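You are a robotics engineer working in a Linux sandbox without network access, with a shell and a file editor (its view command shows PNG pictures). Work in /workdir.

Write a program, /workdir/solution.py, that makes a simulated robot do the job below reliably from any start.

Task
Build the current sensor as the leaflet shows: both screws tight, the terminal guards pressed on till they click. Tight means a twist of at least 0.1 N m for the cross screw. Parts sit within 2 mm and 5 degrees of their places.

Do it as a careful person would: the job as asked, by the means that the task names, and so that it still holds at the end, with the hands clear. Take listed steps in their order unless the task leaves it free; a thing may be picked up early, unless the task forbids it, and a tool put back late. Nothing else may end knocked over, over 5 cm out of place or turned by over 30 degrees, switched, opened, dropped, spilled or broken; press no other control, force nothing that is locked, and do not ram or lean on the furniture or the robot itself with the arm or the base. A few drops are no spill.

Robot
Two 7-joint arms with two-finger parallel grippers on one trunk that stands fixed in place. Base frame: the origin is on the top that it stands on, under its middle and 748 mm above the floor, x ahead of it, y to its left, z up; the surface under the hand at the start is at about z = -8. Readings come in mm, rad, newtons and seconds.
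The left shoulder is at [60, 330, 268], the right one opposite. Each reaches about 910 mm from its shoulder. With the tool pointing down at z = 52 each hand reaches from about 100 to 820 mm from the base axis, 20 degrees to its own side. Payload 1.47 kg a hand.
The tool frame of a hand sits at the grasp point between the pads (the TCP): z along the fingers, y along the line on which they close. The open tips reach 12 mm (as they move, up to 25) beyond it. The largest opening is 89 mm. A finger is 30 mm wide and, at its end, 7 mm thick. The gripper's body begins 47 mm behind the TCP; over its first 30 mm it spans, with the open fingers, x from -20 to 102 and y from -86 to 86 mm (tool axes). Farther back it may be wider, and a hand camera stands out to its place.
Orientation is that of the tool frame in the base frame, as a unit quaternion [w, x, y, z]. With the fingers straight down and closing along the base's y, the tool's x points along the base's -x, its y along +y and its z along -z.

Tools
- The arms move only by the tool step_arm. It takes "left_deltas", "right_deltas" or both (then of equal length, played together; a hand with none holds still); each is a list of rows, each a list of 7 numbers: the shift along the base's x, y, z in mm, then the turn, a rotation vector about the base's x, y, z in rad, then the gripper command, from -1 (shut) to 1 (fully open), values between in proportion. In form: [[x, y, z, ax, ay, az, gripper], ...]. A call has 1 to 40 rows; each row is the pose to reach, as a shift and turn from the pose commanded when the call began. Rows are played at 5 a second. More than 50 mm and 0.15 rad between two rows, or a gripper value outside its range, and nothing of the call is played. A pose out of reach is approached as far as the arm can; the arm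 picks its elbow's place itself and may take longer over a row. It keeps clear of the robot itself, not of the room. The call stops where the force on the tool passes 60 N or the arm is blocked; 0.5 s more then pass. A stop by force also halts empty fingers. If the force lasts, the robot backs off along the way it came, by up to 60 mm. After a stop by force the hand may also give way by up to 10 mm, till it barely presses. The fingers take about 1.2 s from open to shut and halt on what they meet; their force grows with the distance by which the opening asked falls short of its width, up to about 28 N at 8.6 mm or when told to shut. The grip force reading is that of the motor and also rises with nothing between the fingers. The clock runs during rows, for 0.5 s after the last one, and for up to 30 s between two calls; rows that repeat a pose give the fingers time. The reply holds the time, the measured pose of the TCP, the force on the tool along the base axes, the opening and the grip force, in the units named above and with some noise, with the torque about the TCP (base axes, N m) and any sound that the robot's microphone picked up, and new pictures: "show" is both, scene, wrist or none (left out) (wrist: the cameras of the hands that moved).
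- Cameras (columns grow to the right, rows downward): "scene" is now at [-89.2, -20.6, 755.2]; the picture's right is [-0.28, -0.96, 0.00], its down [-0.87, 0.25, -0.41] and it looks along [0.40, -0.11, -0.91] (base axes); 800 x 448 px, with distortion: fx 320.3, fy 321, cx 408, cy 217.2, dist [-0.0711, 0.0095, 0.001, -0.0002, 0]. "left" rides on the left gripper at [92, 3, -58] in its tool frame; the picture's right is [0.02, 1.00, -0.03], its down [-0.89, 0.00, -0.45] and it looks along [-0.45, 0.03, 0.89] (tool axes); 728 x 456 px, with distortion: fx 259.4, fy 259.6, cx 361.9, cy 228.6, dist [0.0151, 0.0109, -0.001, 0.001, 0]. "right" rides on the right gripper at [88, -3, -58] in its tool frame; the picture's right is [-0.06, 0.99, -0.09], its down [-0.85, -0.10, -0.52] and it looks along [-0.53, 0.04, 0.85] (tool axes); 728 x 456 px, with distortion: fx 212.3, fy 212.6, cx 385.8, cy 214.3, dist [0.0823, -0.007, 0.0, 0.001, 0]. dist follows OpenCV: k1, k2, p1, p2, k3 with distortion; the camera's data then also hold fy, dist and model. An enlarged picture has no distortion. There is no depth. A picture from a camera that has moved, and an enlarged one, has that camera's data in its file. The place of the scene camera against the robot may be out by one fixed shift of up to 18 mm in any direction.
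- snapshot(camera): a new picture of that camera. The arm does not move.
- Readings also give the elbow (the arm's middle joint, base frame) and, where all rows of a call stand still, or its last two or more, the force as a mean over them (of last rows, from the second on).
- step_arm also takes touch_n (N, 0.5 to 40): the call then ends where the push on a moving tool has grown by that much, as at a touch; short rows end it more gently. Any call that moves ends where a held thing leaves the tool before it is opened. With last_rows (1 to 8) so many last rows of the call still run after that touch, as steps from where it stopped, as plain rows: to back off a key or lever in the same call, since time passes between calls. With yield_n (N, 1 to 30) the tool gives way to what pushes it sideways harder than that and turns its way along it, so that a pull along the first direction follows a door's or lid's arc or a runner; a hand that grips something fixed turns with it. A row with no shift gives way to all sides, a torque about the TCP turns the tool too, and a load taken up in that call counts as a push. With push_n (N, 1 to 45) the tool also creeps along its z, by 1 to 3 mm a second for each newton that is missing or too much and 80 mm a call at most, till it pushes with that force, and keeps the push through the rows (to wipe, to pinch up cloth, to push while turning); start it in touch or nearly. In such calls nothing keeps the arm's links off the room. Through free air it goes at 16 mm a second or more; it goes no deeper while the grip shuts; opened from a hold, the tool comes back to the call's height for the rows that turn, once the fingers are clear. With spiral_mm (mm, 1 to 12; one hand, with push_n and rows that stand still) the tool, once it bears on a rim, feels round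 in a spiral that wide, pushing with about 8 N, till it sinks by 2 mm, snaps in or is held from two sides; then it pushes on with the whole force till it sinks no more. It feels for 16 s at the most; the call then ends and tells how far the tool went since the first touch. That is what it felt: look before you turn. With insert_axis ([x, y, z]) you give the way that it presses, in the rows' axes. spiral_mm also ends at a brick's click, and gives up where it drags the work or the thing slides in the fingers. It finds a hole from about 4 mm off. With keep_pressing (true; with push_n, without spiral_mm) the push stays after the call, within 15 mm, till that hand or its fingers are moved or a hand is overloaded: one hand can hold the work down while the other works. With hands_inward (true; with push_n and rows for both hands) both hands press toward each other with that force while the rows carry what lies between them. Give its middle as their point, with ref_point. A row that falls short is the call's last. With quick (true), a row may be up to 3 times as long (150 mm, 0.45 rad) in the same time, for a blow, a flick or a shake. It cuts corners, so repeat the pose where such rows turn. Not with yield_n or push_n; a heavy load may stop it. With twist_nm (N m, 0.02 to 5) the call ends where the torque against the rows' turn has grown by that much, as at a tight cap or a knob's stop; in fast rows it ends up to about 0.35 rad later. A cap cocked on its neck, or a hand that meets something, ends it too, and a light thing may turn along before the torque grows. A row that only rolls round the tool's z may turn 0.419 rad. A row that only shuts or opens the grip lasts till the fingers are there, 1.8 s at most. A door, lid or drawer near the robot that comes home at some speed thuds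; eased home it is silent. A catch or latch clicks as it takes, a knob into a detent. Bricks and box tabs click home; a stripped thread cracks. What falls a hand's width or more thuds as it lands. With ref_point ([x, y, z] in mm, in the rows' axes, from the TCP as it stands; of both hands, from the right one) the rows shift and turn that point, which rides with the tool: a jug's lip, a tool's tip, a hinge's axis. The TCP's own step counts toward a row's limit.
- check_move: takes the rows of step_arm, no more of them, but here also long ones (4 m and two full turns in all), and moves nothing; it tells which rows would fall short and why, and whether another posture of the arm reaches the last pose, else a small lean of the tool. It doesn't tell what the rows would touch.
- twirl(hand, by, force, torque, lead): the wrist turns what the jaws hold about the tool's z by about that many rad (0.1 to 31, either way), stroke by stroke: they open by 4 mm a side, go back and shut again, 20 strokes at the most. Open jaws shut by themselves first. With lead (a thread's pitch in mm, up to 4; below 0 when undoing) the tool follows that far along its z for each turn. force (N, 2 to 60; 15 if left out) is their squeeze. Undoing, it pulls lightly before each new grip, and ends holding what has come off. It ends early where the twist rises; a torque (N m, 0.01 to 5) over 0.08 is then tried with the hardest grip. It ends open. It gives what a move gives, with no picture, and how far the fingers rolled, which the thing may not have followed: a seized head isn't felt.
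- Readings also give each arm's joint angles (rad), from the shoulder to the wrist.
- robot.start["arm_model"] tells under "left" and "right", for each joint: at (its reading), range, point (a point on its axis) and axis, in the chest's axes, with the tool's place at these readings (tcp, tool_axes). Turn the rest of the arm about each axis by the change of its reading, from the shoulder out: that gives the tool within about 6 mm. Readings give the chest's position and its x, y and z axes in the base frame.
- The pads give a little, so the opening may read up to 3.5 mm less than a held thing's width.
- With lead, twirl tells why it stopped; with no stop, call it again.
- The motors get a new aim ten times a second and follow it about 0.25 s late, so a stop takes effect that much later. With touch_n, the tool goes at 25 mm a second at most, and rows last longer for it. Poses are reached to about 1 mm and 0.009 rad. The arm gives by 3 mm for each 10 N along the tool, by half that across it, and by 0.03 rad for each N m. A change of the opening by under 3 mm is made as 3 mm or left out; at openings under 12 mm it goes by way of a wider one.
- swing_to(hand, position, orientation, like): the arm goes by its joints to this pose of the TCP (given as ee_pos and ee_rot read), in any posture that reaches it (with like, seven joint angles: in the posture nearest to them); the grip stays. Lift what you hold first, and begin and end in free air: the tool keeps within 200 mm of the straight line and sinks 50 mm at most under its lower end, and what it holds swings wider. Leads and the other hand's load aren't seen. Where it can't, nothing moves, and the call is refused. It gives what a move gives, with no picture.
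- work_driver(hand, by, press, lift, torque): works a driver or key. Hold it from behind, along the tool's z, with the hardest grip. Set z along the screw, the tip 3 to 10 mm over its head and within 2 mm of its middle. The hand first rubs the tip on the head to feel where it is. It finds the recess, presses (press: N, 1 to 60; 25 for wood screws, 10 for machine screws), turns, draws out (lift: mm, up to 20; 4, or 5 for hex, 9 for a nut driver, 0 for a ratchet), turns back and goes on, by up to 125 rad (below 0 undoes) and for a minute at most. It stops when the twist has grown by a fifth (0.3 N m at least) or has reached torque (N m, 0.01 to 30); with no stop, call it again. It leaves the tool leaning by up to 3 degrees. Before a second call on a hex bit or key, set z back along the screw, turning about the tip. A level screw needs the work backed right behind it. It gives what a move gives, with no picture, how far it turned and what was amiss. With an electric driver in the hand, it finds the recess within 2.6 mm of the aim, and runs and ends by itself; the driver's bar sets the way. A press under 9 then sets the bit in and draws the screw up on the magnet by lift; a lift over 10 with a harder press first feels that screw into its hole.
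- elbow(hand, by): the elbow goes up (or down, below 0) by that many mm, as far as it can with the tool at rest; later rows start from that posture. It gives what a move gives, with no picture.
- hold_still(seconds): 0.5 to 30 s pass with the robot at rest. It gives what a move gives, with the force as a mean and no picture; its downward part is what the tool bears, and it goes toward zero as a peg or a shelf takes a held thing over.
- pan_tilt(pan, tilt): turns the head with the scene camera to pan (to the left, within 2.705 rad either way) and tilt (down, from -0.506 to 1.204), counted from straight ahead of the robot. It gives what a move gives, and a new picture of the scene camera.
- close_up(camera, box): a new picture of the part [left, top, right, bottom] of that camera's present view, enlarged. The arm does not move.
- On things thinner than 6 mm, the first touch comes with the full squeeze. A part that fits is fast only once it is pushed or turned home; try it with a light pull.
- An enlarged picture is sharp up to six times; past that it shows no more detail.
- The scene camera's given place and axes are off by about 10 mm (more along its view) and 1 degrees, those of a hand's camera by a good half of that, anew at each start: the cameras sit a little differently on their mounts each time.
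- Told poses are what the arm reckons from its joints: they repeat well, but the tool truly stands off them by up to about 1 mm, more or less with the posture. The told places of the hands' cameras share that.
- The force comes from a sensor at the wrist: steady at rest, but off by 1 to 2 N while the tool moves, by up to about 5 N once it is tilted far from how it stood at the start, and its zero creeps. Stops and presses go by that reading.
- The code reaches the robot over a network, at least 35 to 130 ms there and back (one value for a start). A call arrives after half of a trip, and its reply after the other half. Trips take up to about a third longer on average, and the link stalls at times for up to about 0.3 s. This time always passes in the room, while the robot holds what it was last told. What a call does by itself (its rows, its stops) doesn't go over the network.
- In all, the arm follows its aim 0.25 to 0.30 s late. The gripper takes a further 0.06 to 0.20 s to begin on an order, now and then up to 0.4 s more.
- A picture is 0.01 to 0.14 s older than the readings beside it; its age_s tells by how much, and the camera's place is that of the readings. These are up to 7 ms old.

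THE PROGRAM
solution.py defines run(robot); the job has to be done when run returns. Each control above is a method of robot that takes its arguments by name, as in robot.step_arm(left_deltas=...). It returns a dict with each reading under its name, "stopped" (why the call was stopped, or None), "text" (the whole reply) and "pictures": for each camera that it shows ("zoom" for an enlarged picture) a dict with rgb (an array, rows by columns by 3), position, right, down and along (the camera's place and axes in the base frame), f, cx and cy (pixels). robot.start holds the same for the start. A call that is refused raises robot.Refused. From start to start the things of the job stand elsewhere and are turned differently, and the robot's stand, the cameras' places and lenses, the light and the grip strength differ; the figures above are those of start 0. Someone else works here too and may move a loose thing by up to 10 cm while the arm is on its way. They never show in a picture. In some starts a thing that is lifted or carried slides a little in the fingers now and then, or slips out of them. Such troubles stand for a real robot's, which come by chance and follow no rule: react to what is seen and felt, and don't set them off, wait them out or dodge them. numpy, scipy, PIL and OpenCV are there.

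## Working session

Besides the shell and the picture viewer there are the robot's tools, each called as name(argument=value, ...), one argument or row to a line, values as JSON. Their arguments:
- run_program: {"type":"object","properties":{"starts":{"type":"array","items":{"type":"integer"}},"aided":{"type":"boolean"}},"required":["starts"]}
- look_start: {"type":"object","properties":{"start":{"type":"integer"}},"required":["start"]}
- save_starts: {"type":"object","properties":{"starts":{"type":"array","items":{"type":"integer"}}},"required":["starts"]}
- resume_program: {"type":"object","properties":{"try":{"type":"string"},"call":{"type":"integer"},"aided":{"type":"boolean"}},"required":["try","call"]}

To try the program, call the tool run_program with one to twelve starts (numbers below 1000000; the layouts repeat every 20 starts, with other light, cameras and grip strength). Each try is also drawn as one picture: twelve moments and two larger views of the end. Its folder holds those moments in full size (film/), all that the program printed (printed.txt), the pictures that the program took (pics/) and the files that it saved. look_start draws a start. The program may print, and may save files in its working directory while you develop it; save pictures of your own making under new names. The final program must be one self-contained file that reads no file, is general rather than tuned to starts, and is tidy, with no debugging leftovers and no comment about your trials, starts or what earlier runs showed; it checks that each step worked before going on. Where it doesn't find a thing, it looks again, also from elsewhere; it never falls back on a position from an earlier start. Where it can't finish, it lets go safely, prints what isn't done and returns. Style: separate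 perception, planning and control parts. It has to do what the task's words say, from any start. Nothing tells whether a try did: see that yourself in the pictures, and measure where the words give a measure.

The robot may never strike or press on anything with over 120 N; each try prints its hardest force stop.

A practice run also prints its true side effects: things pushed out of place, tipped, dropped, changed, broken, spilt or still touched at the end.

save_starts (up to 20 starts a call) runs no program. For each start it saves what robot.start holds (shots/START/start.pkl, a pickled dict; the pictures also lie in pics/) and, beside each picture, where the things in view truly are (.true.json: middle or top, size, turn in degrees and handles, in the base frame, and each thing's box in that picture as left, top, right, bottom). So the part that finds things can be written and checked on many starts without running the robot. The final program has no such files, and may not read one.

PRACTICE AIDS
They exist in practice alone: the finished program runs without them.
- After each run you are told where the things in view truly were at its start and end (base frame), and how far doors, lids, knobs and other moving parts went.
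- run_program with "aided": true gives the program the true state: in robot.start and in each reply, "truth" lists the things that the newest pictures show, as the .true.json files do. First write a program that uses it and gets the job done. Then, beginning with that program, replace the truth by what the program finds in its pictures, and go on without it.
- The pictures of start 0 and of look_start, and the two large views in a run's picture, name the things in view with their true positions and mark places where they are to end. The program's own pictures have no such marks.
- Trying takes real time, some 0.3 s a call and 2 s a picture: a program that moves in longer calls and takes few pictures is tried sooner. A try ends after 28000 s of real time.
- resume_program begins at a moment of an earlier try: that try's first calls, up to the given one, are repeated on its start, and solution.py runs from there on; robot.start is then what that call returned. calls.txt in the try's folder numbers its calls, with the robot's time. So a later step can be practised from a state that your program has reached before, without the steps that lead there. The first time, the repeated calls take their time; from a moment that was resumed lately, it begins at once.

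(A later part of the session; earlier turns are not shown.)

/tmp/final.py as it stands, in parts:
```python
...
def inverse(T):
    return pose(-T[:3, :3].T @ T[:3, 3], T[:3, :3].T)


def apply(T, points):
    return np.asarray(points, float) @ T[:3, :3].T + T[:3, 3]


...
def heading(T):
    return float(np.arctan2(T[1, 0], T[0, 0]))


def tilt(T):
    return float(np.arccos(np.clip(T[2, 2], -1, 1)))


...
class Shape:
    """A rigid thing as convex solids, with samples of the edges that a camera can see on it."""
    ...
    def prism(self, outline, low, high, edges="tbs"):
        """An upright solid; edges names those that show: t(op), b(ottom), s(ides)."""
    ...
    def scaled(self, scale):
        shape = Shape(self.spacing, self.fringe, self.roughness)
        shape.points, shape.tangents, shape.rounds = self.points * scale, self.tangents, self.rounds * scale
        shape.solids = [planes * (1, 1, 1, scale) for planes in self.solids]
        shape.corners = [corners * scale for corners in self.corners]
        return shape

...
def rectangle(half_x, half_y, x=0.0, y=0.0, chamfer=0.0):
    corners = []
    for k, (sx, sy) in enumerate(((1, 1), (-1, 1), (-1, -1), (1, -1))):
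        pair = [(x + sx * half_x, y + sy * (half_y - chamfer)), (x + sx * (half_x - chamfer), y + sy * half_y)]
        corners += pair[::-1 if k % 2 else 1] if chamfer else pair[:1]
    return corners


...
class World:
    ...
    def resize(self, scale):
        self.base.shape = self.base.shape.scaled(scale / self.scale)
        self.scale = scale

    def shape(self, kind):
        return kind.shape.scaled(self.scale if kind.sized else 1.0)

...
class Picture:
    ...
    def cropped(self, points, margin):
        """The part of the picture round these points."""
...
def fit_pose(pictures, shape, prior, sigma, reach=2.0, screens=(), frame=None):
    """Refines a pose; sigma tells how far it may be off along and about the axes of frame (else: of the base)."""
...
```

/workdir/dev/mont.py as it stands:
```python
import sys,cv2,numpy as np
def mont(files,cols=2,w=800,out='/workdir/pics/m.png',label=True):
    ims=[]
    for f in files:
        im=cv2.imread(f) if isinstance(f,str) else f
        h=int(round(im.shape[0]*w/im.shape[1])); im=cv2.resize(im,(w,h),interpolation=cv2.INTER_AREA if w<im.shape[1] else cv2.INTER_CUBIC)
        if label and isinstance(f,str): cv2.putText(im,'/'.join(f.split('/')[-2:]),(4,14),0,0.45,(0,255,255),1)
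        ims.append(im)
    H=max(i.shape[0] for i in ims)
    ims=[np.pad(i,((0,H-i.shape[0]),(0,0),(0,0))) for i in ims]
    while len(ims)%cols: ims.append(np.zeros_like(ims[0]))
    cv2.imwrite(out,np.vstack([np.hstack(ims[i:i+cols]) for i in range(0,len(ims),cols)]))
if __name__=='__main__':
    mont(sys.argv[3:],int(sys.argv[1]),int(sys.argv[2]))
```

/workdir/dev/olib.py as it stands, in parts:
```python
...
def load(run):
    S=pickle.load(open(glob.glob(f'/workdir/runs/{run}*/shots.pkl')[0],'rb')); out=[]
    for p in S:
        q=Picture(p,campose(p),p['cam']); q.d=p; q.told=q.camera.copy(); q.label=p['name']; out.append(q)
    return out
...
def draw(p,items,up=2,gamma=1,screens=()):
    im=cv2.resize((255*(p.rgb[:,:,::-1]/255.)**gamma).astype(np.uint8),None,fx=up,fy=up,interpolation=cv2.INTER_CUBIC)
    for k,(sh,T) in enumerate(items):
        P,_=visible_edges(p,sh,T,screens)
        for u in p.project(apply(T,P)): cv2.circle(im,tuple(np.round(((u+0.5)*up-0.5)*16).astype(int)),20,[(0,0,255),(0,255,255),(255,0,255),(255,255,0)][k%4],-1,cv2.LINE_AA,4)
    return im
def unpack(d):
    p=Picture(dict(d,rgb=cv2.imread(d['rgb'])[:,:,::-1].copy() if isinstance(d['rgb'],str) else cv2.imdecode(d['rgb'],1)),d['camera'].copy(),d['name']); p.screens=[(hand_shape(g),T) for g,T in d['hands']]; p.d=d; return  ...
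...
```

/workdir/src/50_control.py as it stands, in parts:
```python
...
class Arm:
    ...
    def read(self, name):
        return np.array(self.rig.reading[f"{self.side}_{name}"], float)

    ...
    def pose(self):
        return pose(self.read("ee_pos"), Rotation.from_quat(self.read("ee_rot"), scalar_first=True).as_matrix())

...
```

```bash
cd /workdir; sed -n 1,294p src/20_picture.py
```

```text
# ----------------------------------------------------------------------------------------------
# Perception: pictures and the fit of edge models to them
# ----------------------------------------------------------------------------------------------

class Picture:
    """A picture with its lens and the pose of its camera."""

    DIRECTIONS = 8

    def __init__(self, data, camera, name):
        self.rgb = data["rgb"]
        self.camera = camera
        self.name = name
        self.focal = np.array([data["f"], data.get("fy", data["f"])], float)
        self.centre = np.array([data["cx"], data["cy"]], float)
        self.dist = np.array(data.get("dist", np.zeros(5)), float)
        self.size = np.array(self.rgb.shape[1::-1])
        self.screens, self.balls = [], np.zeros((0, 4))
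        self._cache = {}

    @property
    def eye(self):
        return self.camera[:3, 3]

    def pixels(self, local):
        """Pixels of points given in the camera's frame; points out of sight land far outside."""
        depth = local[..., 2:]
        p = local[..., :2] / np.maximum(depth, 1e-3)
        if self.dist.any():
            k1, k2, p1, p2, k3 = self.dist
            x, y = p[..., :1], p[..., 1:]
            r2 = np.minimum(x * x + y * y, 5.0)
            p = p * (1 + r2 * (k1 + r2 * (k2 + r2 * k3))) + (r2 < 5) * np.concatenate(
                [2 * p1 * x * y + p2 * (r2 + 2 * x * x), p1 * (r2 + 2 * y * y) + 2 * p2 * x * y], -1)
        return np.where(depth > 1, np.clip(p * self.focal + self.centre, -1e4, 1e4), -1e4)

    def project(self, points):
        return self.pixels(apply(inverse(self.camera), points))

    def contains(self, pixels, margin=0):
        return ((pixels >= margin) & (pixels <= self.size - 1 - margin)).all(-1)

    def rays(self, pixels):
        p = (np.asarray(pixels, float) - self.centre) / self.focal
        if self.dist.any():
            p = cv2.undistortPoints(p.reshape(-1, 1, 2), np.eye(3), self.dist).reshape(p.shape)
        return unit(np.concatenate([p, np.ones_like(p[..., :1])], -1)) @ self.camera[:3, :3].T

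    def at_height(self, pixels, z):
        rays = self.rays(pixels)
        return self.eye + rays * (z - self.eye[2]) / np.minimum(rays[..., 2:], -1e-3)

    def density(self, point):
        """Pixels for each mm at that point."""
        return self.focal[0] / max(apply(inverse(self.camera), point)[2], 20.0)

    def spread(self, point, length):
        """A length at that point in pixels, rounded to one of a few steps."""
        return min((2, 3, 4, 6, 9, 13), key=lambda n: abs(n - length * self.density(point)))

    def colours(self, points, image=None):
        return lookup(self.rgb if image is None else image, self.project(points))

    def tones(self, blur):
        key = ("tones", blur)
        if key not in self._cache:
            self._cache[key] = cv2.GaussianBlur(self.rgb.astype(np.float32), (0, 0), blur)
        return self._cache[key]

    def edge_maps(self, spread):
        """For each direction of a normal, how clearly an edge runs within spread pixels (0 to 1)."""
        key = ("edges", spread)
        if key not in self._cache:
            tones = self.tones(1.0)
            level = np.sqrt(tones.mean(2) + 20) / 12
            gx, gy = (cv2.Sobel(tones, cv2.CV_32F, *d, scale=1 / 8) for d in ((1, 0), (0, 1)))
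            xx, yy, xy = (gx * gx).sum(2), (gy * gy).sum(2), (gx * gy).sum(2)
            power = (xx + yy) / level ** 2
            strength = power / (power + 25 + 6 * np.median(power[::4, ::4]))
            angle = np.arctan2(2 * xy, xx - yy)
            disc = cv2.getStructuringElement(cv2.MORPH_ELLIPSE, (spread // 2 * 2 + 1,) * 2)
            maps = []
            for k in range(self.DIRECTIONS):
                match = np.maximum(np.cos(angle - np.float32(2 * np.pi * k / self.DIRECTIONS)), 0) ** 3
                maps.append(cv2.GaussianBlur(cv2.dilate(strength * match, disc), (0, 0), 0.3 + spread / 2))
            self._cache[key] = np.stack(maps)
        return self._cache[key]

    def cropped(self, points, margin):
        """The part of the picture round these points."""
        pixels, rim = self.project(points), margin * self.density(np.mean(points, 0))
        low = np.clip(pixels.min(0) - rim, 0, self.size - 16).astype(int)
        high = np.clip(pixels.max(0) + rim, low + 16, self.size).astype(int)
        (f, fy), (cx, cy) = self.focal, self.centre - low
        data = dict(rgb=self.rgb[low[1]:high[1], low[0]:high[0]], f=f, fy=fy, cx=cx, cy=cy, dist=self.dist)
        part = Picture(data, self.camera, self.name)
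        part.screens = self.screens
        return part


def pieced(tiles, whole):
    """Joins enlarged pictures taken from one place, each as bright as it is in the whole view."""
    f = np.median([t.focal[0] for t in tiles])
    low = np.floor(np.min([-t.centre / t.focal * f for t in tiles], 0))
    size = np.ceil(np.max([(t.size - t.centre) / t.focal * f for t in tiles], 0) - low).astype(int)
    rgb = np.zeros((size[1], size[0], 3), np.uint8)
    for t in tiles:
        ratio = f / t.focal
        warp = np.column_stack([np.diag(ratio), -t.centre * ratio - low])
        probes = np.array(list(itertools.product(np.linspace(0.05, 0.95, 20), repeat=2))) * t.size
        gain = np.median((whole.colours(t.eye + 1e3 * t.rays(probes)) + 1.0) / (lookup(t.rgb, probes) + 1.0), 0)
        evened = np.clip(t.rgb * gain.astype(np.float32), 1, 255).astype(np.uint8)
        cv2.warpAffine(evened, warp, size.tolist(), rgb, cv2.INTER_LINEAR, cv2.BORDER_TRANSPARENT)
    joined = Picture(dict(rgb=rgb, f=f, cx=-low[0], cy=-low[1]), whole.camera, whole.name)
    joined.screens, joined.balls = whole.screens, whole.balls
    return joined


def lookup(image, pixels):
    """The image's values at these pixels, interpolated."""
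    flat = np.asarray(pixels, np.float32).reshape(-1, 2)
    padded = np.zeros((len(flat) // 1024 + 1, 1024, 2), np.float32)
    padded.reshape(-1, 2)[:len(flat)] = flat
    values = cv2.remap(image, padded, None, cv2.INTER_LINEAR, borderMode=cv2.BORDER_REPLICATE)
    return values.reshape(-1, *image.shape[2:])[:len(flat)].reshape(*np.shape(pixels)[:-1], *image.shape[2:])


def unscreened(picture, points, screens=()):
    """Which points the camera sees past the hands and past the screens, given as (shape, pose)."""
    seen = picture.contains(picture.project(points), 3)
    for shape, T in [*picture.screens, *screens]:
        back = inverse(T)
        seen[seen] = ~shape.hides(apply(back, points[seen]), apply(back, picture.eye), shape.fringe)
    return seen


def visible_edges(picture, shape, T, screens=()):
    """The edge samples of a shape at pose T that the picture shows: their places and pixel normals."""
    eye = apply(inverse(T), picture.eye)
    points, tangents = shape.edges(eye)
    seen = ~shape.hides(points, eye, -0.06)
    seen[seen] = unscreened(picture, apply(T, points[seen]), screens)
    seen &= np.abs((unit(points - eye) * tangents).sum(1)) < 0.96
    points, tangents = points[seen], tangents[seen]
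    along = unit(picture.project(apply(T, points + 0.1 * tangents)) - picture.project(apply(T, points)))
    return points, along @ np.array([[0.0, 1.0], [-1.0, 0.0]])


def edge_candidates(picture, pixels, normals, reach, count=4):
    """The clearest colour steps along each normal: their offsets in pixels and their clarity (0 to 1)."""
    step = max(reach / 20, 0.5)
    blur = 0.7 if step < 0.8 else 1.0 if step < 1.6 else 2.0
    offsets = np.arange(-np.ceil(reach / step) - 2, np.ceil(reach / step) + 3) * step
    across = np.stack([-normals[:, 1], normals[:, 0]], 1)
    line = pixels[:, None] + offsets[:, None] * normals[:, None]
    profile = np.mean([lookup(picture.tones(blur), line + k * across[:, None]) for k in (-1.5, 0, 1.5)], 0)
    slope = np.linalg.norm(profile[:, 2:] - profile[:, :-2], axis=2) / (2 * step)
    before, here, after = slope[:, :-2], slope[:, 1:-1], slope[:, 2:]
    contrast = here * np.hypot(blur, 0.8) / np.sqrt(profile[:, 2:-2].mean(2) + 20)
    peaks = np.where((here > before) & (here >= after) & picture.contains(line[:, 2:-2], 1), contrast, 0)
    exact = offsets[2:-2] + step * np.clip(0.5 * (before - after) / np.minimum(before - 2 * here + after, -1e-6), -1, 1)
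    best = np.argsort(-peaks, 1)[:, :count]
    peaks = np.take_along_axis(peaks, best, 1)
    clarity = peaks ** 2 / (peaks ** 2 + 0.4 ** 2) * np.sqrt(peaks / (peaks[:, :1] + 1e-9))
    return np.take_along_axis(exact, best, 1), np.where(peaks > 0.12, clarity, 0)


class Sighting:
    """The edge samples of one shape in one picture, each with the colour steps found near it."""

    def __init__(self, picture, shape, T, reach, screens=()):
        self.picture = picture
        self.points, self.normals = visible_edges(picture, shape, T, screens)
        self.density = picture.density(apply(T, self.points.mean(0) if len(self.points) else np.zeros(3)))
        self.pixels = picture.project(apply(T, self.points))
        self.offsets, self.clarity = edge_candidates(picture, self.pixels, self.normals,
                                                     max(reach * self.density, 2.5))

    def moved(self, local):
        """How far the samples lie from where they were, along their normals, in pixels."""
        return ((self.picture.pixels(local) - self.pixels) * self.normals).sum(1)

    def match(self, moved, tolerance):
        """For each sample the way to the likeliest colour step in pixels, and the trust in it."""
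        gaps = self.offsets - moved[:, None]
        trust = self.clarity * np.exp(-0.5 * (gaps / max(tolerance * self.density, 0.8)) ** 2)
        best = trust.argmax(1)[:, None]
        return np.take_along_axis(gaps, best, 1)[:, 0], np.take_along_axis(trust, best, 1)[:, 0]


def settle(sightings, model, x, sigma, tolerance):
    """Gauss-Newton steps on x (prior: 0, give or take sigma); model(x) gives each sighting's camera points."""
    moved = [s.moved(p) for s, p in zip(sightings, model(x))]
    free = np.flatnonzero(sigma > 0)
    columns = []
    for i in free:
        nudge = np.eye(len(x))[i] * sigma[i] * 1e-3
        columns.append(np.concatenate([s.moved(p) - m for s, p, m in zip(sightings, model(x + nudge), moved)]) * 1e3)
    J = np.stack(columns, 1)
    cuts = np.cumsum([len(m) for m in moved])[:-1]
    start, change = x[free] / sigma[free], np.zeros(len(free))
    for width in tolerance * np.array([1.6, 1.3, 1.0, 1.0]):
        gaps, weights = [], []
        for s, m, d in zip(sightings, moved, np.split(J @ change, cuts)):
            gap, trust = s.match(m + d, width)
            gaps.append(gap)
            weights.append(trust / (1 + (max(width, 0.2) * s.density) ** 2))
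        weighted = J.T * np.concatenate(weights)
        information = weighted @ J + np.eye(len(free))
        change += np.linalg.solve(information, weighted @ np.concatenate(gaps) - start - change)
    x = x.copy()
    x[free] += change * sigma[free]
    return x


def nudged(T, x):
    """Pose T shifted by x[:3] and turned by x[3:6], in its own axes."""
    return T @ pose(x[:3], rot(x[3:6]))


class Fit:
    """A pose found in pictures, with the share of the model's edges that they confirm.

    The merit compares fits to the same pictures: one that explains more edges counts for more.
    """

    def __init__(self, T, share, samples):
        self.pose, self.support, self.merit = T, share, share + 0.25 * np.log(samples + 1)


def likeliest(fits):
    return max(fits, key=lambda fit: fit.merit)


def support(sightings, points, tolerance):
    """The share of the edges that the pictures confirm; edges of rare directions count for more."""
    trust = np.concatenate([s.match(s.moved(p), tolerance)[1] for s, p in zip(sightings, points)])
    bins = []
    for k, s in enumerate(sightings):
        directions = (s.normals @ (1, 1j)) ** 2
        bins.append(4 * k + np.round(np.angle(directions * directions.sum().conjugate()) / QUARTER).astype(int) % 4)
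    bins = np.concatenate(bins)
    weights = (np.bincount(bins)[bins] + 8.0) ** -0.5
    return float(trust @ weights / max(weights.sum(), 4))


def fit_pose(pictures, shape, prior, sigma, reach=2.0, screens=(), frame=None):
    """Refines a pose; sigma tells how far it may be off along and about the axes of frame (else: of the base)."""
    frame = pose(apply(prior, shape.bounds.mean(0))) if frame is None else frame
    inside, x = inverse(frame) @ prior, np.zeros(6)
    while True:
        sightings = [Sighting(p, shape, nudged(frame, x) @ inside, reach, screens) for p in pictures]

        def model(x):
            return [apply(inverse(s.picture.camera) @ nudged(frame, x) @ inside, s.points) for s in sightings]

        x = settle(sightings, model, x, np.asarray(sigma, float), reach / 3)
        if reach <= 0.6:
            break
        reach = max(reach * 0.55, 0.6)
    return Fit(nudged(frame, x) @ inside, support(sightings, model(x), shape.roughness), sum(len(s.points) for s in sightings))


def edge_scores(picture, shape, T, offsets, spread, screens=()):
    """How well the shape's edges match the picture when they are shifted by each of these pixel offsets."""
    points, normals = visible_edges(picture, shape, T, screens)
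    if len(points) < 12:
        return np.zeros(len(offsets))
    thin = len(points) // 250 + 1
    pixels, offsets = np.round(picture.project(apply(T, points[::thin]))).astype(int), np.round(offsets).astype(int)
    bins = np.round(np.arctan2(normals[::thin, 1], normals[::thin, 0]) / np.pi * Picture.DIRECTIONS).astype(int)
    columns, rows = (np.clip(pixels[:, k, None] + offsets[:, k], 0, picture.size[k] - 1) for k in (0, 1))
    return picture.edge_maps(spread)[bins[:, None] % Picture.DIRECTIONS, rows, columns].mean(0)


def best_shift(picture, shape, T, reach, screens=(), spread=2):
    """Slides the shape's edges over the picture: the best score and the pose, at the same height, that gives it."""
    n = int(np.ceil(reach * picture.density(T[:3, 3]) / spread))
    offsets = spread * np.mgrid[-n:n + 1, -n:n + 1].reshape(2, -1).T
    scores = edge_scores(picture, shape, T, offsets, spread, screens)
    pixel = picture.project(T[:3, 3]) + offsets[scores.argmax()] * scores.any()
    return float(scores.max()), pose(picture.at_height(pixel, T[2, 3]), T[:3, :3])


def best_place(pictures, shape, T, reach, depth):
    """Slides a shape across the first picture, then along that ray in the others: the best score and its pose."""
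    spreads = [p.spread(T[:3, 3], 1.3) for p in pictures]
    score, T = best_shift(pictures[0], shape, T, reach, spread=spreads[0])
    middle = apply(T, shape.bounds.mean(0))
    shifts = np.outer(np.arange(-depth, depth + 1), unit(middle - pictures[0].eye))
    scores = np.full(len(shifts), score)
    for picture, spread in zip(pictures[1:], spreads[1:]):
        scores += edge_scores(picture, shape, T, picture.project(middle + shifts) - picture.project(middle), spread)
    return scores.max() / len(pictures), shifted(T, shifts[scores.argmax()])
```

```bash
cd /workdir; sed -n 2204,2270p runs/030_start128/log.txt | cut -c1-190; python3 - <<'E'
import pickle,glob
for r in ('030_start128','030_start131'):
    D=pickle.load(open(f'runs/{r}/kept.pkl','rb'))
    print([(d['label'],d['n'],d['rgb'].split('/')[-1]) for d in D if d.get('kind')=='terminal guard'])
E
```

```text
===== terminal guard call 1601 real 3408
plans [('left', 3.0, [114.0, -183.0, -0.0]), None] cpu 360
  #1602 t2546.3 step_arm left_deltas=2x[ 0.    0.    0.    0.    0.    0.   -0.47] -> [309.7, 409.7, 319.6] F[0.5, -0.8, -0.3] M[0.12, 0.06, 0.01] g23.1  
  #1603 t2551.0 swing_to hand=left position=[ 113.86 -182.51  308.3 ] like=[ 0.61  0.2   0.95  1.66 -0.17  1.37 -2.83] -> [113.4, -182.5, 308.4] F[0.5, -0.7, -0.5] M[0.11, 0.08, 0.01] g23.1 
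  #1604 check_move left_deltas=32x[ 206.    276.   -250.     -0.     -0.      2.85   -0.47] every row is in reach
  #1605 t2552.8 step_arm left_deltas=5x[   0.     -0.   -175.     -0.      0.      0.     -0.47] -> [113.4, -182.5, 133.2] F[0.0, -1.0, -0.4] M[0.14, -0.01, 0.02] g23.1  
  #1606 t2553.7 step_arm left_deltas=1x[ 0.    0.    0.    0.    0.    0.   -0.47] -> [113.5, -182.3, 133.1] F[0.5, -0.9, -0.3] M[0.14, 0.07, 0.01] g23.1  
  #1607 close_up camera=left box=[228 129 509 305]
  #1608 t2555.4 step_arm left_deltas=1x[43.   13.    5.    0.    0.    0.   -0.47] -> [156.0, -170.3, 137.9] F[0.3, -0.7, -0.5] M[0.11, 0.04, 0.01] g23.1  
  #1609 t2557.1 step_arm left_deltas=1x[ 0.    0.    0.    0.    0.    0.   -0.47] -> [157.5, -169.6, 138.2] F[0.2, -0.9, -0.6] M[0.14, 0.02, 0.01] g23.1  
  #1610 close_up camera=left box=[169 121 449 296]
  #1611 t2559.8 step_arm left_deltas=2x[-87.   -26.    -0.     0.     0.     0.    -0.47] -> [70.2, -195.8, 138.2] F[0.3, -0.6, -0.5] M[0.09, 0.04, 0.01] g23.1  
  #1612 t2560.6 step_arm left_deltas=1x[ 0.    0.    0.    0.    0.    0.   -0.47] -> [70.3, -195.8, 138.2] F[0.4, -0.7, -0.6] M[0.1, 0.05, 0.01] g23.1  
  #1613 close_up camera=left box=[285 134 560 305]
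anyhow (0.61, np.float64(2.32), array([ 115.35, -182.18,   -8.12]), 2) (0.62, np.float64(2.29), array([ 115.33, -182.11,   -8.11]), 2)
look terminal guard 0.61 [ 115.35 -182.18   -8.12] [ 1.5   0.34 -1.06] 2 views 3
plan left 3.1 hold [ 0.   0.  34.3] [ 0.  0. -1.] open 10 to [319.37  93.44  24.28] [0. 0. 1.] 15
  #1614 check_move left_deltas=30x[249.   289.   -80.    -0.    -0.     2.85  -0.47] every row is in reach
  #1615 t2571.9 step_arm left_deltas=5x[ 48.    14.   -77.    -0.01   0.04  -0.    -0.47] -> [117.5, -181.4, 61.3] F[0.5, -0.9, -0.3] M[0.13, 0.06, 0.01] g23.1  
  #1616 t2572.8 step_arm left_deltas=1x[ 0.    0.    0.    0.    0.    0.   -0.47] -> [117.6, -181.6, 61.4] F[0.6, -0.8, -0.4] M[0.12, 0.08, 0.01] g23.1  
  #1617 close_up camera=left box=[212 166 520 359]
check 0.71 [-0.92 -0.11  0.  ]
  #1618 t2574.3 step_arm left_deltas=1x[ -1.    -0.   -19.    -0.    -0.    -0.    -0.47] touch_n=5.0 -> [116.6, -181.6, 42.4] F[0.5, -0.5, -0.5] M[0.08, 0.07, 0.01] g23.1  
  #1619 t2575.4 step_arm left_deltas=1x[ -1.    -0.   -10.    -0.    -0.    -0.    -0.47] touch_n=5.0 -> [115.6, -181.2, 32.5] F[0.9, -0.8, -0.4] M[0.13, 0.13, 0.01] g23.1  
  #1620 t2576.2 step_arm left_deltas=1x[ 0.   -1.   -4.   -0.   -0.   -0.   -0.47] touch_n=5.0 -> [115.7, -182.3, 28.7] F[0.3, -0.6, -0.4] M[0.11, 0.04, 0.01] g23.1  
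  #1621 t2577.1 step_arm left_deltas=1x[ 0.    0.   -3.   -0.   -0.   -0.   -0.47] touch_n=5.0 -> [115.5, -182.4, 25.4] F[0.2, -0.6, 0.0] M[0.1, 0.03, 0.0] g23.1  
at grasp [0.34 0.31 0.74]
  #1622 t2578.7 step_arm left_deltas=2x[ 0.  0.  0.  0.  0.  0. -1.] -> [115.5, -182.4, 25.8] F[0.5, -0.5, 0.9] M[0.19, 0.11, 0.01] g12.9  
  #1623 t2580.2 step_arm left_deltas=4x[ 1.  0. 30.  0.  0.  0. -1.] -> [116.9, -182.1, 55.3] F[0.7, -0.6, -0.9] M[0.09, 0.1, 0.0] g12.9  
  #1624 check_move left_deltas=24x[202.   276.     3.     0.06  -0.     2.85  -1.  ] every row is in reach
  #1625 t2585.9 step_arm left_deltas=23x[202.   276.    44.     0.06  -0.     2.85  -1.  ] -> [318.9, 93.4, 99.0] F[0.2, -0.7, -0.3] M[0.13, 0.04, 0.01] g12.9  
  #1626 t2586.8 step_arm left_deltas=1x[ 0.  0.  0.  0.  0.  0. -1.] -> [318.8, 93.3, 99.0] F[0.4, -0.5, -0.6] M[0.1, 0.06, 0.0] g12.9  
  #1627 close_up camera=left box=[168 177 562 424]
slid? 0.7000704069543087 0.7475377477959019
held 0.7 [-0.44  0.47  0.09] [ -1. -21.   3.] at [-0.28  0.47 34.02]
  #1628 close_up camera=left box=[ 38  81 508 376]
base 0.67 [-0.98 -0.83  0.14] -1
  #1629 t2588.7 step_arm left_deltas=1x[ 0.   -0.   -9.   -0.02 -0.   -0.   -1.  ] touch_n=5.0 -> [318.6, 93.6, 90.5] F[0.5, -0.7, -0.6] M[0.12, 0.08, 0.02] g12.9  
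  #1630 t2590.3 step_arm left_deltas=1x[  0.  -0. -24.   0.  -0.  -0.  -1.] touch_n=5.0 -> [318.7, 93.2, 66.2] F[0.5, -0.5, -0.4] M[0.09, 0.07, 0.01] g12.9  
  #1631 t2591.2 step_arm left_deltas=1x[ 0.  0.  0.  0.  0.  0. -1.] -> [318.6, 93.1, 66.4] F[0.4, -0.6, -0.5] M[0.1, 0.05, 0.01] g12.9  
  #1632 close_up camera=left box=[167 178 565 427]
held 0.74 [-0.17  0.03  0.4 ] [ -1. -10.  -7.] at [-0.45  0.5  34.42]
  #1633 close_up camera=left box=[  0  70 578 432]
base 0.72 [ 0.19 -0.03  0.22] 0
  #1634 t2592.4 step_arm left_deltas=1x[ 0.    0.   -2.   -0.01 -0.   -0.01 -1.  ] touch_n=5.0 -> [318.7, 93.2, 64.3] F[0.2, -0.7, -0.5] M[0.12, 0.03, 0.01] g12.5  
  #1635 t2593.3 step_arm left_deltas=1x[ 0.  0. -2. -0. -0.  0. -1.] touch_n=5.0 -> [319.1, 93.5, 62.1] F[0.3, -0.7, -0.5] M[0.11, 0.04, 0.01] g12.5  
  #1636 t2594.1 step_arm left_deltas=1x[-0. -0. -3. -0. -0.  0. -1.] touch_n=5.0 -> [319.0, 93.6, 59.6] F[0.2, -0.7, 0.1] M[0.18, 0.01, 0.01] g12.5  
  #1637 t2595.0 step_arm left_deltas=1x[ 0. -0. -2. -0. -0.  0. -1.] touch_n=5.0 -> [318.8, 93.6, 58.9] F[-0.5, 0.0, 3.9] M[0.31, 0.03, 0.04] g12.5  
crept False [ 0.22 -0.28  0.16]
  #1638 t2595.8 step_arm left_deltas=1x[ 0.  0.  0.  0.  0.  0. -1.] -> [318.9, 93.6, 58.9] F[-0.4, -0.2, 3.7] M[0.32, 0.06, 0.05] g12.5  
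  #1639 close_up camera=left box=[167 178 565 427]
held 0.75 [-0.14  0.12  0.26] [-1. -1. -2.] at [-0.59  0.61 34.69]
  #1640 t2597.6 step_arm left_deltas=2x[ 0.    0.    0.    0.    0.    0.   -0.63] -> [318.4, 93.7, 58.6] F[-1.6, -0.5, 0.0] M[0.11, 0.08, 0.01] g16.5  
  #1641 t2599.3 step_arm left_deltas=5x[ 0.    0.   60.    0.    0.    0.   -0.63] -> [318.2, 93.7, 117.6] F[0.5, -0.6, -0.1] M[0.1, 0.06, 0.0] g16.5  
  #1642 t2600.8 step_arm left_deltas=2x[ 0.  0.  0.  0.  0.  0. -1.] -> [318.3, 93.7, 117.5] F[0.5, -0.6, -0.3] M[0.09, 0.06, 0.0] g0.0  
  #1643 check_move left_deltas=4x[ -1.    -1.   -62.     0.04  -0.     0.    -1.  ] every row is in reach
  #1644 t2602.3 step_arm left_deltas=3x[ -1.    -1.   -22.     0.04  -0.     0.    -1.  ] -> [318.2, 92.3, 95.4] F[0.6, -0.4, -0.4] M[0.07, 0.09, 0.01] g0.0  
  #1645 t2603.2 step_arm left_deltas=1x[ 0.  0.  0.  0.  0.  0. -1.] -> [318.1, 92.3, 95.5] F[0.6, -0.5, -0.3] M[0.08, 0.09, 0.01] g0.0  
  #1646 close_up camera=left box=[ 30  82 508 381]
base 0.68 [ 0.18 -0.05 -0.15] 0
  #1647 t2605.1 step_arm left_deltas=1x[ -1.   0. -26.   0.   0.   0.  -1.] touch_n=3.0 -> [316.6, 92.6, 69.0] F[0.7, -0.6, -0.3] M[0.09, 0.1, 0.01] g0.0  
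  #1648 t2606.0 step_arm left_deltas=1x[ 1. -0. -8.  0.  0.  0. -1.] touch_n=3.0 -> [318.4, 92.6, 61.6] F[0.3, -0.5, -0.2] M[0.08, 0.05, 0.01] g0.0  
  #1649 t2607.3 step_arm left_deltas=1x[ -1.  -0. -10.   0.   0.   0.  -1.] touch_n=3.0 -> [317.2, 92.3, 55.2] F[0.5, -0.7, -0.1] M[0.11, 0.07, 0.01] g0.0  heard: snap | stopped in row 1 (le
guard height True 0.12832589650700754
guard pressed snap 0.12832589650700754 [ 0.5 -0.7 -0.1]
  #1650 t2608.9 step_arm left_deltas=5x[ 0.  0. 50.  0.  0.  0. -1.] -> [317.5, 92.9, 106.1] F[0.6, -0.8, -0.6] M[0.11, 0.08, 0.0] g0.0  
===== terminal guard call 1650 real 3475
[('look', 1613, '361.jpg'), ('look', 1613, '362.jpg'), ('look', 1613, '363.jpg'), ('near', 1617, '364.jpg'), ('held', 1627, '365.jpg'), ('held', 1632, '367.jpg'), ('held', 1639, '369.jpg'), ('look', 1665, '371.jpg'), ('look', 1665, '372.jpg'), ('look', 1665, '373.jpg'), ('near', 1669, '374.jpg'), ('look', 1695, '375.jpg'), ('look', 1695, '376.jpg'), ('look', 1695, '377.jpg'), ('near', 1699, '378.jpg'), ('held', 1709, '379.jpg'), ('held', 1714, '381.jpg'), ('held', 1721, '383.jpg')]
[('look', 1008, '213.jpg'), ('look', 1008, '214.jpg'), ('look', 1008, '215.jpg'), ('near', 1012, '216.jpg'), ('held', 1022, '217.jpg'), ('held', 1027, '219.jpg'), ('held', 1034, '221.jpg'), ('look', 1057, '223.jpg'), ('look', 1057, '224.jpg'), ('look', 1057, '225.jpg'), ('near', 1061, '226.jpg'), ('held', 1071, '227.jpg'), ('held', 1076, '229.jpg'), ('held', 1083, '231.jpg')]
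```

```bash
cd /workdir; cat > dev/t21.py <<'E'
exec(open('/workdir/dev/olib.py').read())
ims=[]
for r,ids in (('030_start128',(361,364)),('030_start131',(214,216))):
    D=pickle.load(open(f'/workdir/runs/{r}/kept.pkl','rb')); scale=pickle.load(open(sorted(glob.glob(f'/workdir/runs/{r}/state_*'))[0],'rb'))['scale']
    for i in ids:
        d=D[i]; p=unpack(d); c=p.cropped(apply(d['fit'],GUARD.shape.scaled(scale).box),4)
        for it in ([],[(GUARD.shape.scaled(scale),d['fit'])]):
            im=draw(c,it,2,0.8); ims.append(cv2.resize(im,None,fx=900/im.shape[0],fy=900/im.shape[0]))
cv2.imwrite('/workdir/pics/m.png',np.hstack(ims)[:, :2000])
print(np.hstack(ims).shape)
E
python3 dev/t21.py
```

```text
(900, 1938, 3)
```

View /workdir/pics/m.png

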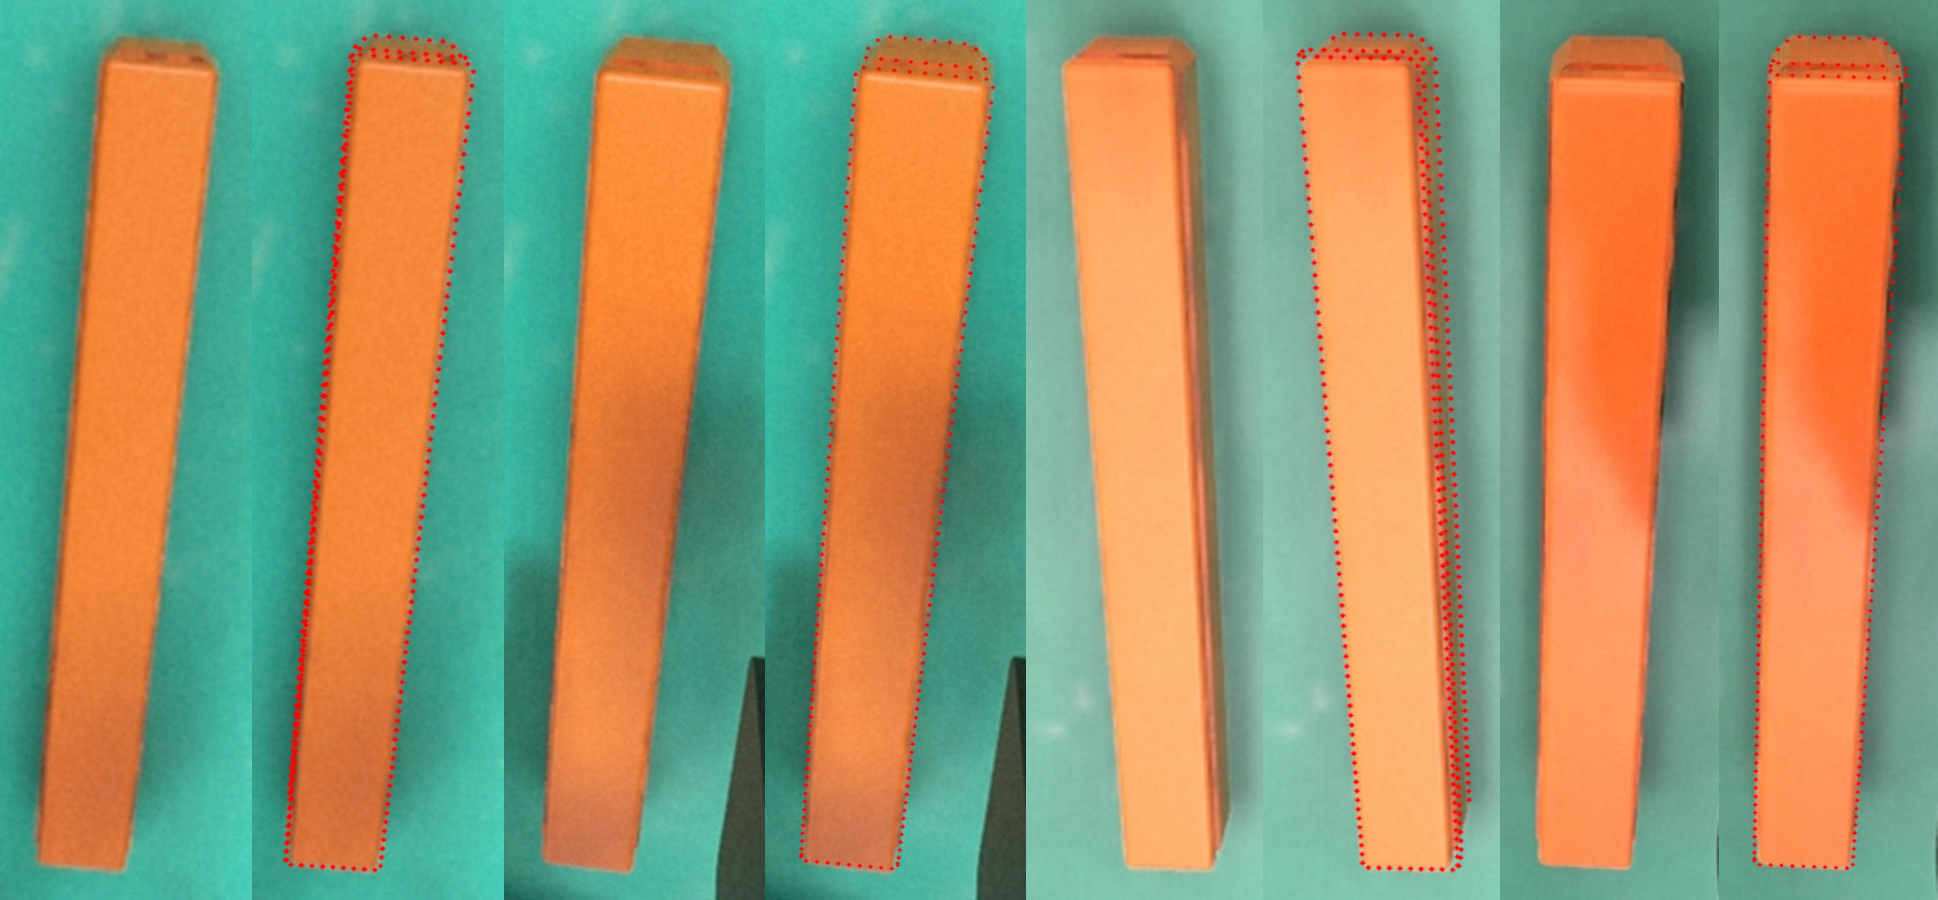

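```bash
cd /workdir; cat dev/dimfit.py | head -50; cat src/26_recognise.py
```

```text
from types import SimpleNamespace as NS
PM=(-1,1)
_of=Shape._fractions
def frozen(o,d):
    rec=o.setdefault('counts',[]); k=[0]
    def fr(self,l,least=1):
        if k[0]>=len(rec): rec.append(_of(self,l,least))
        k[0]+=1; return rec[k[0]-1]
    Shape._fractions=fr
    try: return o['f'](d)
    finally: Shape._fractions=_of
def m_base(d):
    s=Shape(2.5)
    s.prism(rectangle(d.hx,d.hy),0,d.t,'t')
    for k in (-1,0,1):
        x=k*d.pitch
        s.loop(lifted(rectangle(d.pox,d.poy,x),d.rim)); s.loop(lifted(rectangle(d.pix,d.piy,x),d.rim2))
        for y in (-d.sy,d.sy):
            s.prism(rectangle(d.ped,d.pedy,x,np.sign(y)*d.pedc),d.t,d.pedz,'ts')
            s.cylinder(x,y,d.pedz,d.sz-1,d.sr,edges='s'); s.circle(x,y,d.sz,d.sr2)
    for k in PM:
        s.cylinder(k*d.px,d.py,d.t,d.pz,d.pr); s.cylinder(k*d.px,d.py,d.pz,d.pz2-1.5,d.pr2,edges='s'); s.circle(k*d.px,d.py,d.pz2,1.0)
        s.prism(rectangle(d.thx,d.thy,k*d.tx,0,d.tc),d.t,d.tz,'ts')
        s.prism(rectangle((d.tx-d.thx-d.lx)/2,d.ly,k*(d.tx-d.thx+d.lx)/2),d.t,d.lz,'ts')
        s.circle(k*d.holex,0,d.tz,d.holer)
    return s
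d_base=dict(hx=81,hy=49,t=2.9,pitch=43.2,pox=17.2,poy=10.7,pix=14.7,piy=8.2,rim=5.9,sy=41.5,ped=8.6,pedy=8.3,pedz=8.8,sz=19,sr=2.8,sr2=2,px=21.6,py=14.7,pz=28,pr=3.8,pz2=32,pr2=2,thx=7.2,thy=23,tx=70.6,tc=2,tz=33.3,lx=60,ly=20.5,lz=28,holex=70.6,holer=2.8)
def m_fix(d):
    s=Shape(4)
    s.prism(rectangle(d.hx,d.hy),-d.t,0,'tbs')
    s.loop(lifted(rectangle(d.ox,d.oy,chamfer=d.c),d.h)); s.loop(lifted(rectangle(d.ix,d.iy),d.h))
    for k in PM:
        s.prism(rectangle((d.ox-d.ix)/2,d.oy-d.c,k*(d.ox+d.ix)/2),0,d.h,''); s.prism(rectangle(d.ox-d.c,(d.oy-d.iy)/2,0,k*(d.oy+d.iy)/2),0,d.h,'')
        for j in PM: s.cylinder(k*d.px,j*d.py,0,d.pz,d.pr,edges='t')
    return s
d_fix=dict(hx=112,hy=65,t=10,ox=96.5,oy=62,c=3,ix=87.5,iy=53,h=4,px=104.5,py=54.3,pz=1.5,pr=4.3)
def dimfit(pics,objs,mount,reaches,viewsig=(0.3,0.002),mountsig=(5,0.02),dimsig=1.0,verbose=True):
    """objs: list of dict(f,d,T,sig,[fixed],[pics],[hand]); mount: dict cam->6 vector (updated)"""
    cams=sorted(set(p.name for p in pics))
    for p in pics:
        if not hasattr(p,'e'): p.e=np.zeros(6)
    x=[];sig=[]
    for c in cams: x+=list(mount[c]); sig+=[mountsig[0]]*3+[mountsig[1]]*3
    for p in pics: x+=list(p.e); sig+=[viewsig[0]]*3+[viewsig[1]]*3 if p.name!='scene' else [0]*6
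    for o in objs:
        o['i']=len(x); x+=[0]*(6+len(o['d'])); sig+=list(o['sig'])+[0 if k in o.get('fixed',()) else dimsig for k in o['d']]
    x=np.array(x,float); sig=np.array(sig,float)
    def tool(p,i,x): return nudged(p.d['tools'][p.name],x[6*(len(cams)+i):][:6])
    def cam(p,i,x):
        m=x[6*cams.index(p.name):][:6]
def pattern_middle(kind, shape):
    return (0, 0, 52) if kind is DRIVER else shape.bounds.mean(0)


def resting_pose(kind, shape, rest, place, yaw):
    """The pose of a thing that lies in this way at a place on the table."""
    height, spin = rest
    T = pose(rotation=rot(EZ * yaw) @ rot(spin))
    corners = apply(T, np.vstack(shape.corners))
    middle = apply(T, pattern_middle(kind, shape))
    return shifted(T, place - (middle[0], middle[1], corners[:, 2].min() - height))


def swivelled(picture, shape, T, angle, reach, blur):
    """The best match of a shape that may be turned by up to this angle about the vertical and shifted by reach."""
    middle, spread = apply(T, shape.bounds.mean(0)), picture.spread(T[:3, 3], blur)
    return max((best_shift(picture, shape, swung(T, middle, spin * EZ), reach, spread=spread)
                for spin in np.linspace(-angle, angle, 5)), key=first)


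def unrolled(kind, T):
    """For a round thing, the same pose with its y level."""
    return T @ turn(np.arctan2(-T[2, 1], -T[2, 0]) * EZ) if kind.round else T


def bearing(thing):
    """The yaw of a lying thing, counted from its usual rest."""
    return heading(unrolled(thing.kind, thing.pose) @ inverse(thing.kind.rest))


def levelled(kind, shape, T, table):
    """The nearest pose in which the thing lies flat on the table."""
    T = unrolled(kind, T)
    ups = [-EZ, kind.rest[2, :3]] if kind.round else AXES
    up = T[:3, :3] @ max(ups, key=lambda v: v @ T[2, :3])
    T = swung(T, apply(T, shape.bounds.mean(0)), unit(np.cross(up, EZ)) * np.arccos(min(up[2], 1)))
    return shifted(T, EZ * (table - apply(T, np.vstack(shape.corners))[:, 2].min()))


def flattened(kind, shape, T, table, eye):
    """The pose flat on the table that looks like T from eye; None if T lies clearly higher."""
    flat = levelled(kind, shape, T, table)
    drops = (apply(unrolled(kind, T), shape.box) - apply(flat, shape.box))[:, 2]
    ray = flat[:3, 3] - eye
    return shifted(flat, -ray * (1, 1, 0) * drops.mean() / ray[2]) if drops.max() < 3 else None


def best_fit(pictures, kind, world, pixel, yaw, rests, screens, reach):
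    """Tries the ways in which a thing could lie at a pixel of the first picture."""
    shape, picture = world.shape(kind), pictures[0]
    period = np.pi if len(kind.symmetries) > 1 and rests is kind.rests else 2 * np.pi
    stride = np.pi / 12 if kind.small else 0.05
    if kind.small:
        yaws = yaw + np.arange(0, period, stride)
    else:
        yaws = [yaw + flip + spin for flip in np.arange(0, period, np.pi) for spin in (-stride, 0, stride)]
    spread = picture.spread(picture.at_height(pixel, world.table), 1.3)
    guesses = []
    for rest, angle in itertools.product(rests, yaws):
        T = resting_pose(kind, shape, rest, world.table * EZ, angle)
        place = picture.at_height(pixel, apply(T, shape.bounds.mean(0))[2])
        guesses.append(best_shift(picture, shape, shifted(T, place * (1, 1, 0)), reach, spread=spread))
    guesses = [swivelled(picture, shape, T, 0.4 * stride, 2, 0.5) for _, T in best_of(guesses, 5)]
    free = len(rests) > 1
    sigma = (4, 4, 3 if free else 1, *[0.05 if free else 0.01] * 2, 0.2)
    fit = max((fit_pose(pictures, shape, T, sigma, 1.5 if kind.small else 2.5, screens) for _, T in best_of(guesses, 3)),
              key=lambda f: f.support)
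    fit.pose = unrolled(kind, fit.pose)
    return fit


def examine(pictures, kind, world, spot, others, reach=8):
    """The thing of this kind that best explains the pictures at a spot (a pose on the table)."""
    shape = world.shape(kind)
    radius = norm(np.ptp(shape.bounds, axis=0)) / 2
    crops = [p.cropped(spot[None, :3, 3], (1.6 if kind is DRIVER else 1.1) * radius + reach + 8) for p in pictures]
    screens = [t.screen for t in others if norm(t.centre - spot[:3, 3]) < t.radius + radius
               and (t.kind is None or kind.small and not t.kind.small)]
    pixel = crops[0].project(spot[:3, 3])
    fit = best_fit(crops, kind, world, pixel, heading(spot), kind.rests, screens, reach)
    thing = Thing(kind, shape, fit.pose, fit.support)
    if thing.trust < CERTAIN and kind.odd_rests:
        fit = best_fit(crops, kind, world, pixel, heading(spot), kind.odd_rests, screens, reach)
        if fit.support - ODD_REST_DOUBT > thing.trust:
            thing = Thing(kind, shape, fit.pose, fit.support - ODD_REST_DOUBT)
    flat = flattened(kind, shape, thing.pose, world.table, crops[0].eye)
    sunk, ray = max(world.table - apply(thing.pose, np.vstack(shape.corners))[:, 2].min(), 0), crops[0].eye - thing.centre
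    thing.pose = shifted(thing.pose, sunk * ray / ray[2]) if flat is None else flat
    return thing


def in_sight(picture, point):
    """Whether the camera sees a point past the hands, the arms and the mast."""
    ray = np.linspace(point, picture.eye, 40)[1:-8]
    gaps = cdist(ray, picture.balls[:, :3]) - picture.balls[:, 3]
    free = min(gaps.min(initial=1), mast_distance(ray[ray[:, 2] < 500]).min(initial=1), column_distance(ray).min())
    return free > 0 and unscreened(picture, point[None])[0] and picture.colours(point).any()


def share_in_view(picture, thing):
    points = apply(thing.pose, thing.shape.points[::3])
    return np.mean(unscreened(picture, points) & picture.colours(points).any(1))


def covered(points, thing, eye):
    """The share of the points that lie within the thing's outline as seen from eye."""
    back = inverse(thing.pose)
    return thing.shape.hides(apply(back, eye + 2 * (points - eye)), apply(back, eye), 1.5).mean()


def without_doubles(things, eye):
    """Of things that claim the same patch of a picture, keeps the likelier."""
    kept = []
    for thing in sorted(things, key=lambda t: t.trust + 0.1 * (not t.kind.small), reverse=True):
        rivals = [t for t in kept if thing.trust < CERTAIN or t.kind.colour == thing.kind.colour]
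        if all(covered(apply(thing.pose, thing.shape.points[::3]), t, eye) < 0.55 for t in rivals):
            kept.append(thing)
    return kept


def recognise(view, world, kinds=KINDS):
    """The loose things that a plan view shows."""
    picture, found = view.picture, []
    view.blank(world.fixture, world.base, *world.fitted())
    for kind in kinds:
        yaws = np.arange(0, np.pi, np.pi / (2 if kind.small else 36))
        tries = 3 * kind.count + 2
        for score, spot in view.peaks(kind.pattern, yaws, world.scale if kind.sized else 1.0, 0.35, 10, 60):
            point = spot[None, :3, 3]
            sure = [t for t in found if t.trust > (SURE if t.kind.colour != kind.colour or t.kind is kind else CERTAIN)]
            taken = any(covered(point, t, picture.eye) for t in sure if kind.small or t.kind.colour == kind.colour)
            if tries and not taken and world.is_open(point[0]) and in_sight(picture, point[0]):
                tries -= 1
                thing = examine([picture], kind, world, spot, [world.fixture, world.base, *sure])
                thing.note = score, thing.trust  # DEV
                thing.trust *= min(score + 0.35, 1) * min(share_in_view(picture, thing) + 0.2, 1)
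                found.append(thing)
    return without_doubles([thing for thing in found if thing.trust > LIKELY], picture.eye)


def find_backdrop(view, world):
    """Makes out where the bare mat ends behind the fixture."""
    ys = Backdrop.Y[Backdrop.Y >= Backdrop.NEAREST]
    points = apply(world.fixture.pose, np.reshape(box_corners(Backdrop.X, ys, [-PLATE_THICKNESS]), (-1, len(ys), 3)))
    cells = (view.picture.at_height(view.picture.project(points), view.z) - view.points[0, 0])[..., :2] / view.step
    inside = ((cells > 0) & (cells < view.shown.shape[::-1])).all(-1)
    taken = (lookup(np.where(view.shown, view.maps["other"], 1), cells) > 0.5) | ~inside
    taken = np.pad(ndimage.binary_fill_holes(taken), ((0, 0), (0, 9)), constant_values=True)
    bulky = ndimage.binary_dilation(ndimage.binary_opening(taken, np.ones((8, 8))), iterations=4, mask=taken)
    first_cell = bulky.argmax(1)
    blue = np.pad(lookup(view.maps["blue"], cells), ((0, 0), (0, 20)))
    bins = np.take_along_axis(blue, first_cell[:, None] + np.arange(6), 1).mean(1) > 0.3
    return Backdrop(ys[0] + (first_cell - 0.5) * Backdrop.STEP, bins)
```

```bash
cd /workdir; cat > dev/t22.py <<'E'
exec(open('/workdir/dev/olib.py').read())
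sets=[]
for run in sorted(glob.glob('/workdir/runs/030*')):
    if not os.path.exists(f'{run}/kept.pkl'): continue
    D=pickle.load(open(f'{run}/kept.pkl','rb'))
    G=[d for d in D if d.get('kind')=='terminal guard']
    for n in sorted({d['n'] for d in G if d['label']=='look'}):
        L=[d for d in G if d['n']==n]+[d for d in G if d['label']=='near' and 0<d['n']-n<7]
        w=L[0]['world']
        if tilt(L[0]['fit'])<0.06 and L[0]['fit'][2,3]<w['table']+3: sets.append(([unpack(d) for d in L],L[0]['fit'],w['scale'],w['table'],run[-3:],n))
print(len(sets))
def shape(tx,ty,tz,bx,by,c):
    s=Shape(1.5)
    s.prism(rectangle(tx,ty),9.45,tz,'t'); s.prism(rectangle(bx,by,chamfer=c),0,9.45,'b'); return s
def score(v,show=False):
    out=[]
    for P,T,sc,tb,r,n in sets:
        T0=pose((*T[:2,3],tb),rot(heading(T)*EZ))
        f=fit_pose(P,(shape(*v) if v is not None else GUARD.shape).scaled(sc),T0,(3,3,0.2,0,0,0.1),1.1); out.append(f.support)
        if show: print(r,n,round(f.support,2),(inverse(T0)@f.pose)[:3,3])
    return np.mean(out)
v=np.array([54.6,6.4,13.0,54.8,6.6,1.9]); print(score(None,1)); best=score(v); print(best)
for step in (0.2,0.1,0.05):
    for rep in range(2):
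        for i in range(6):
            for s in (step,-step):
                while True:
                    w=v.copy(); w[i]+=s; sc=score(w)
                    if sc>best+1e-4: v,best=w,sc
                    else: break
    print(v,best)
score(v,1)
E
time python3 dev/t22.py
```

```text
5
128 1613 0.46 [ 0.16  0.09 -0.88]
128 1665 0.59 [ 0.19 -0.02 -0.32]
128 1695 0.63 [ 0.01  0.14 -0.82]
131 1008 0.59 [ 0.17  0.09 -0.16]
131 1057 0.61 [ 0.01  0.02 -0.17]
0.577768709126836
0.6738133354733581
[54.2  6.2 13.  54.8  6.6  1.9] 0.7292734754396486
[54.1  6.1 13.1 54.7  6.6  1.9] 0.7373522963832374
[54.05  6.1  13.15 54.7   6.6   1.9 ] 0.7384360157266633
128 1613 0.7 [ 0.12 -0.   -0.46]
128 1665 0.78 [-1.16 -0.07  0.84]
128 1695 0.76 [0.13 0.08 0.  ]
131 1008 0.71 [-0.31 -0.15  0.89]
131 1057 0.74 [ 0.27 -0.16  1.07]
real	0m9.380s
user	0m9.497s
sys	0m0.084s
```

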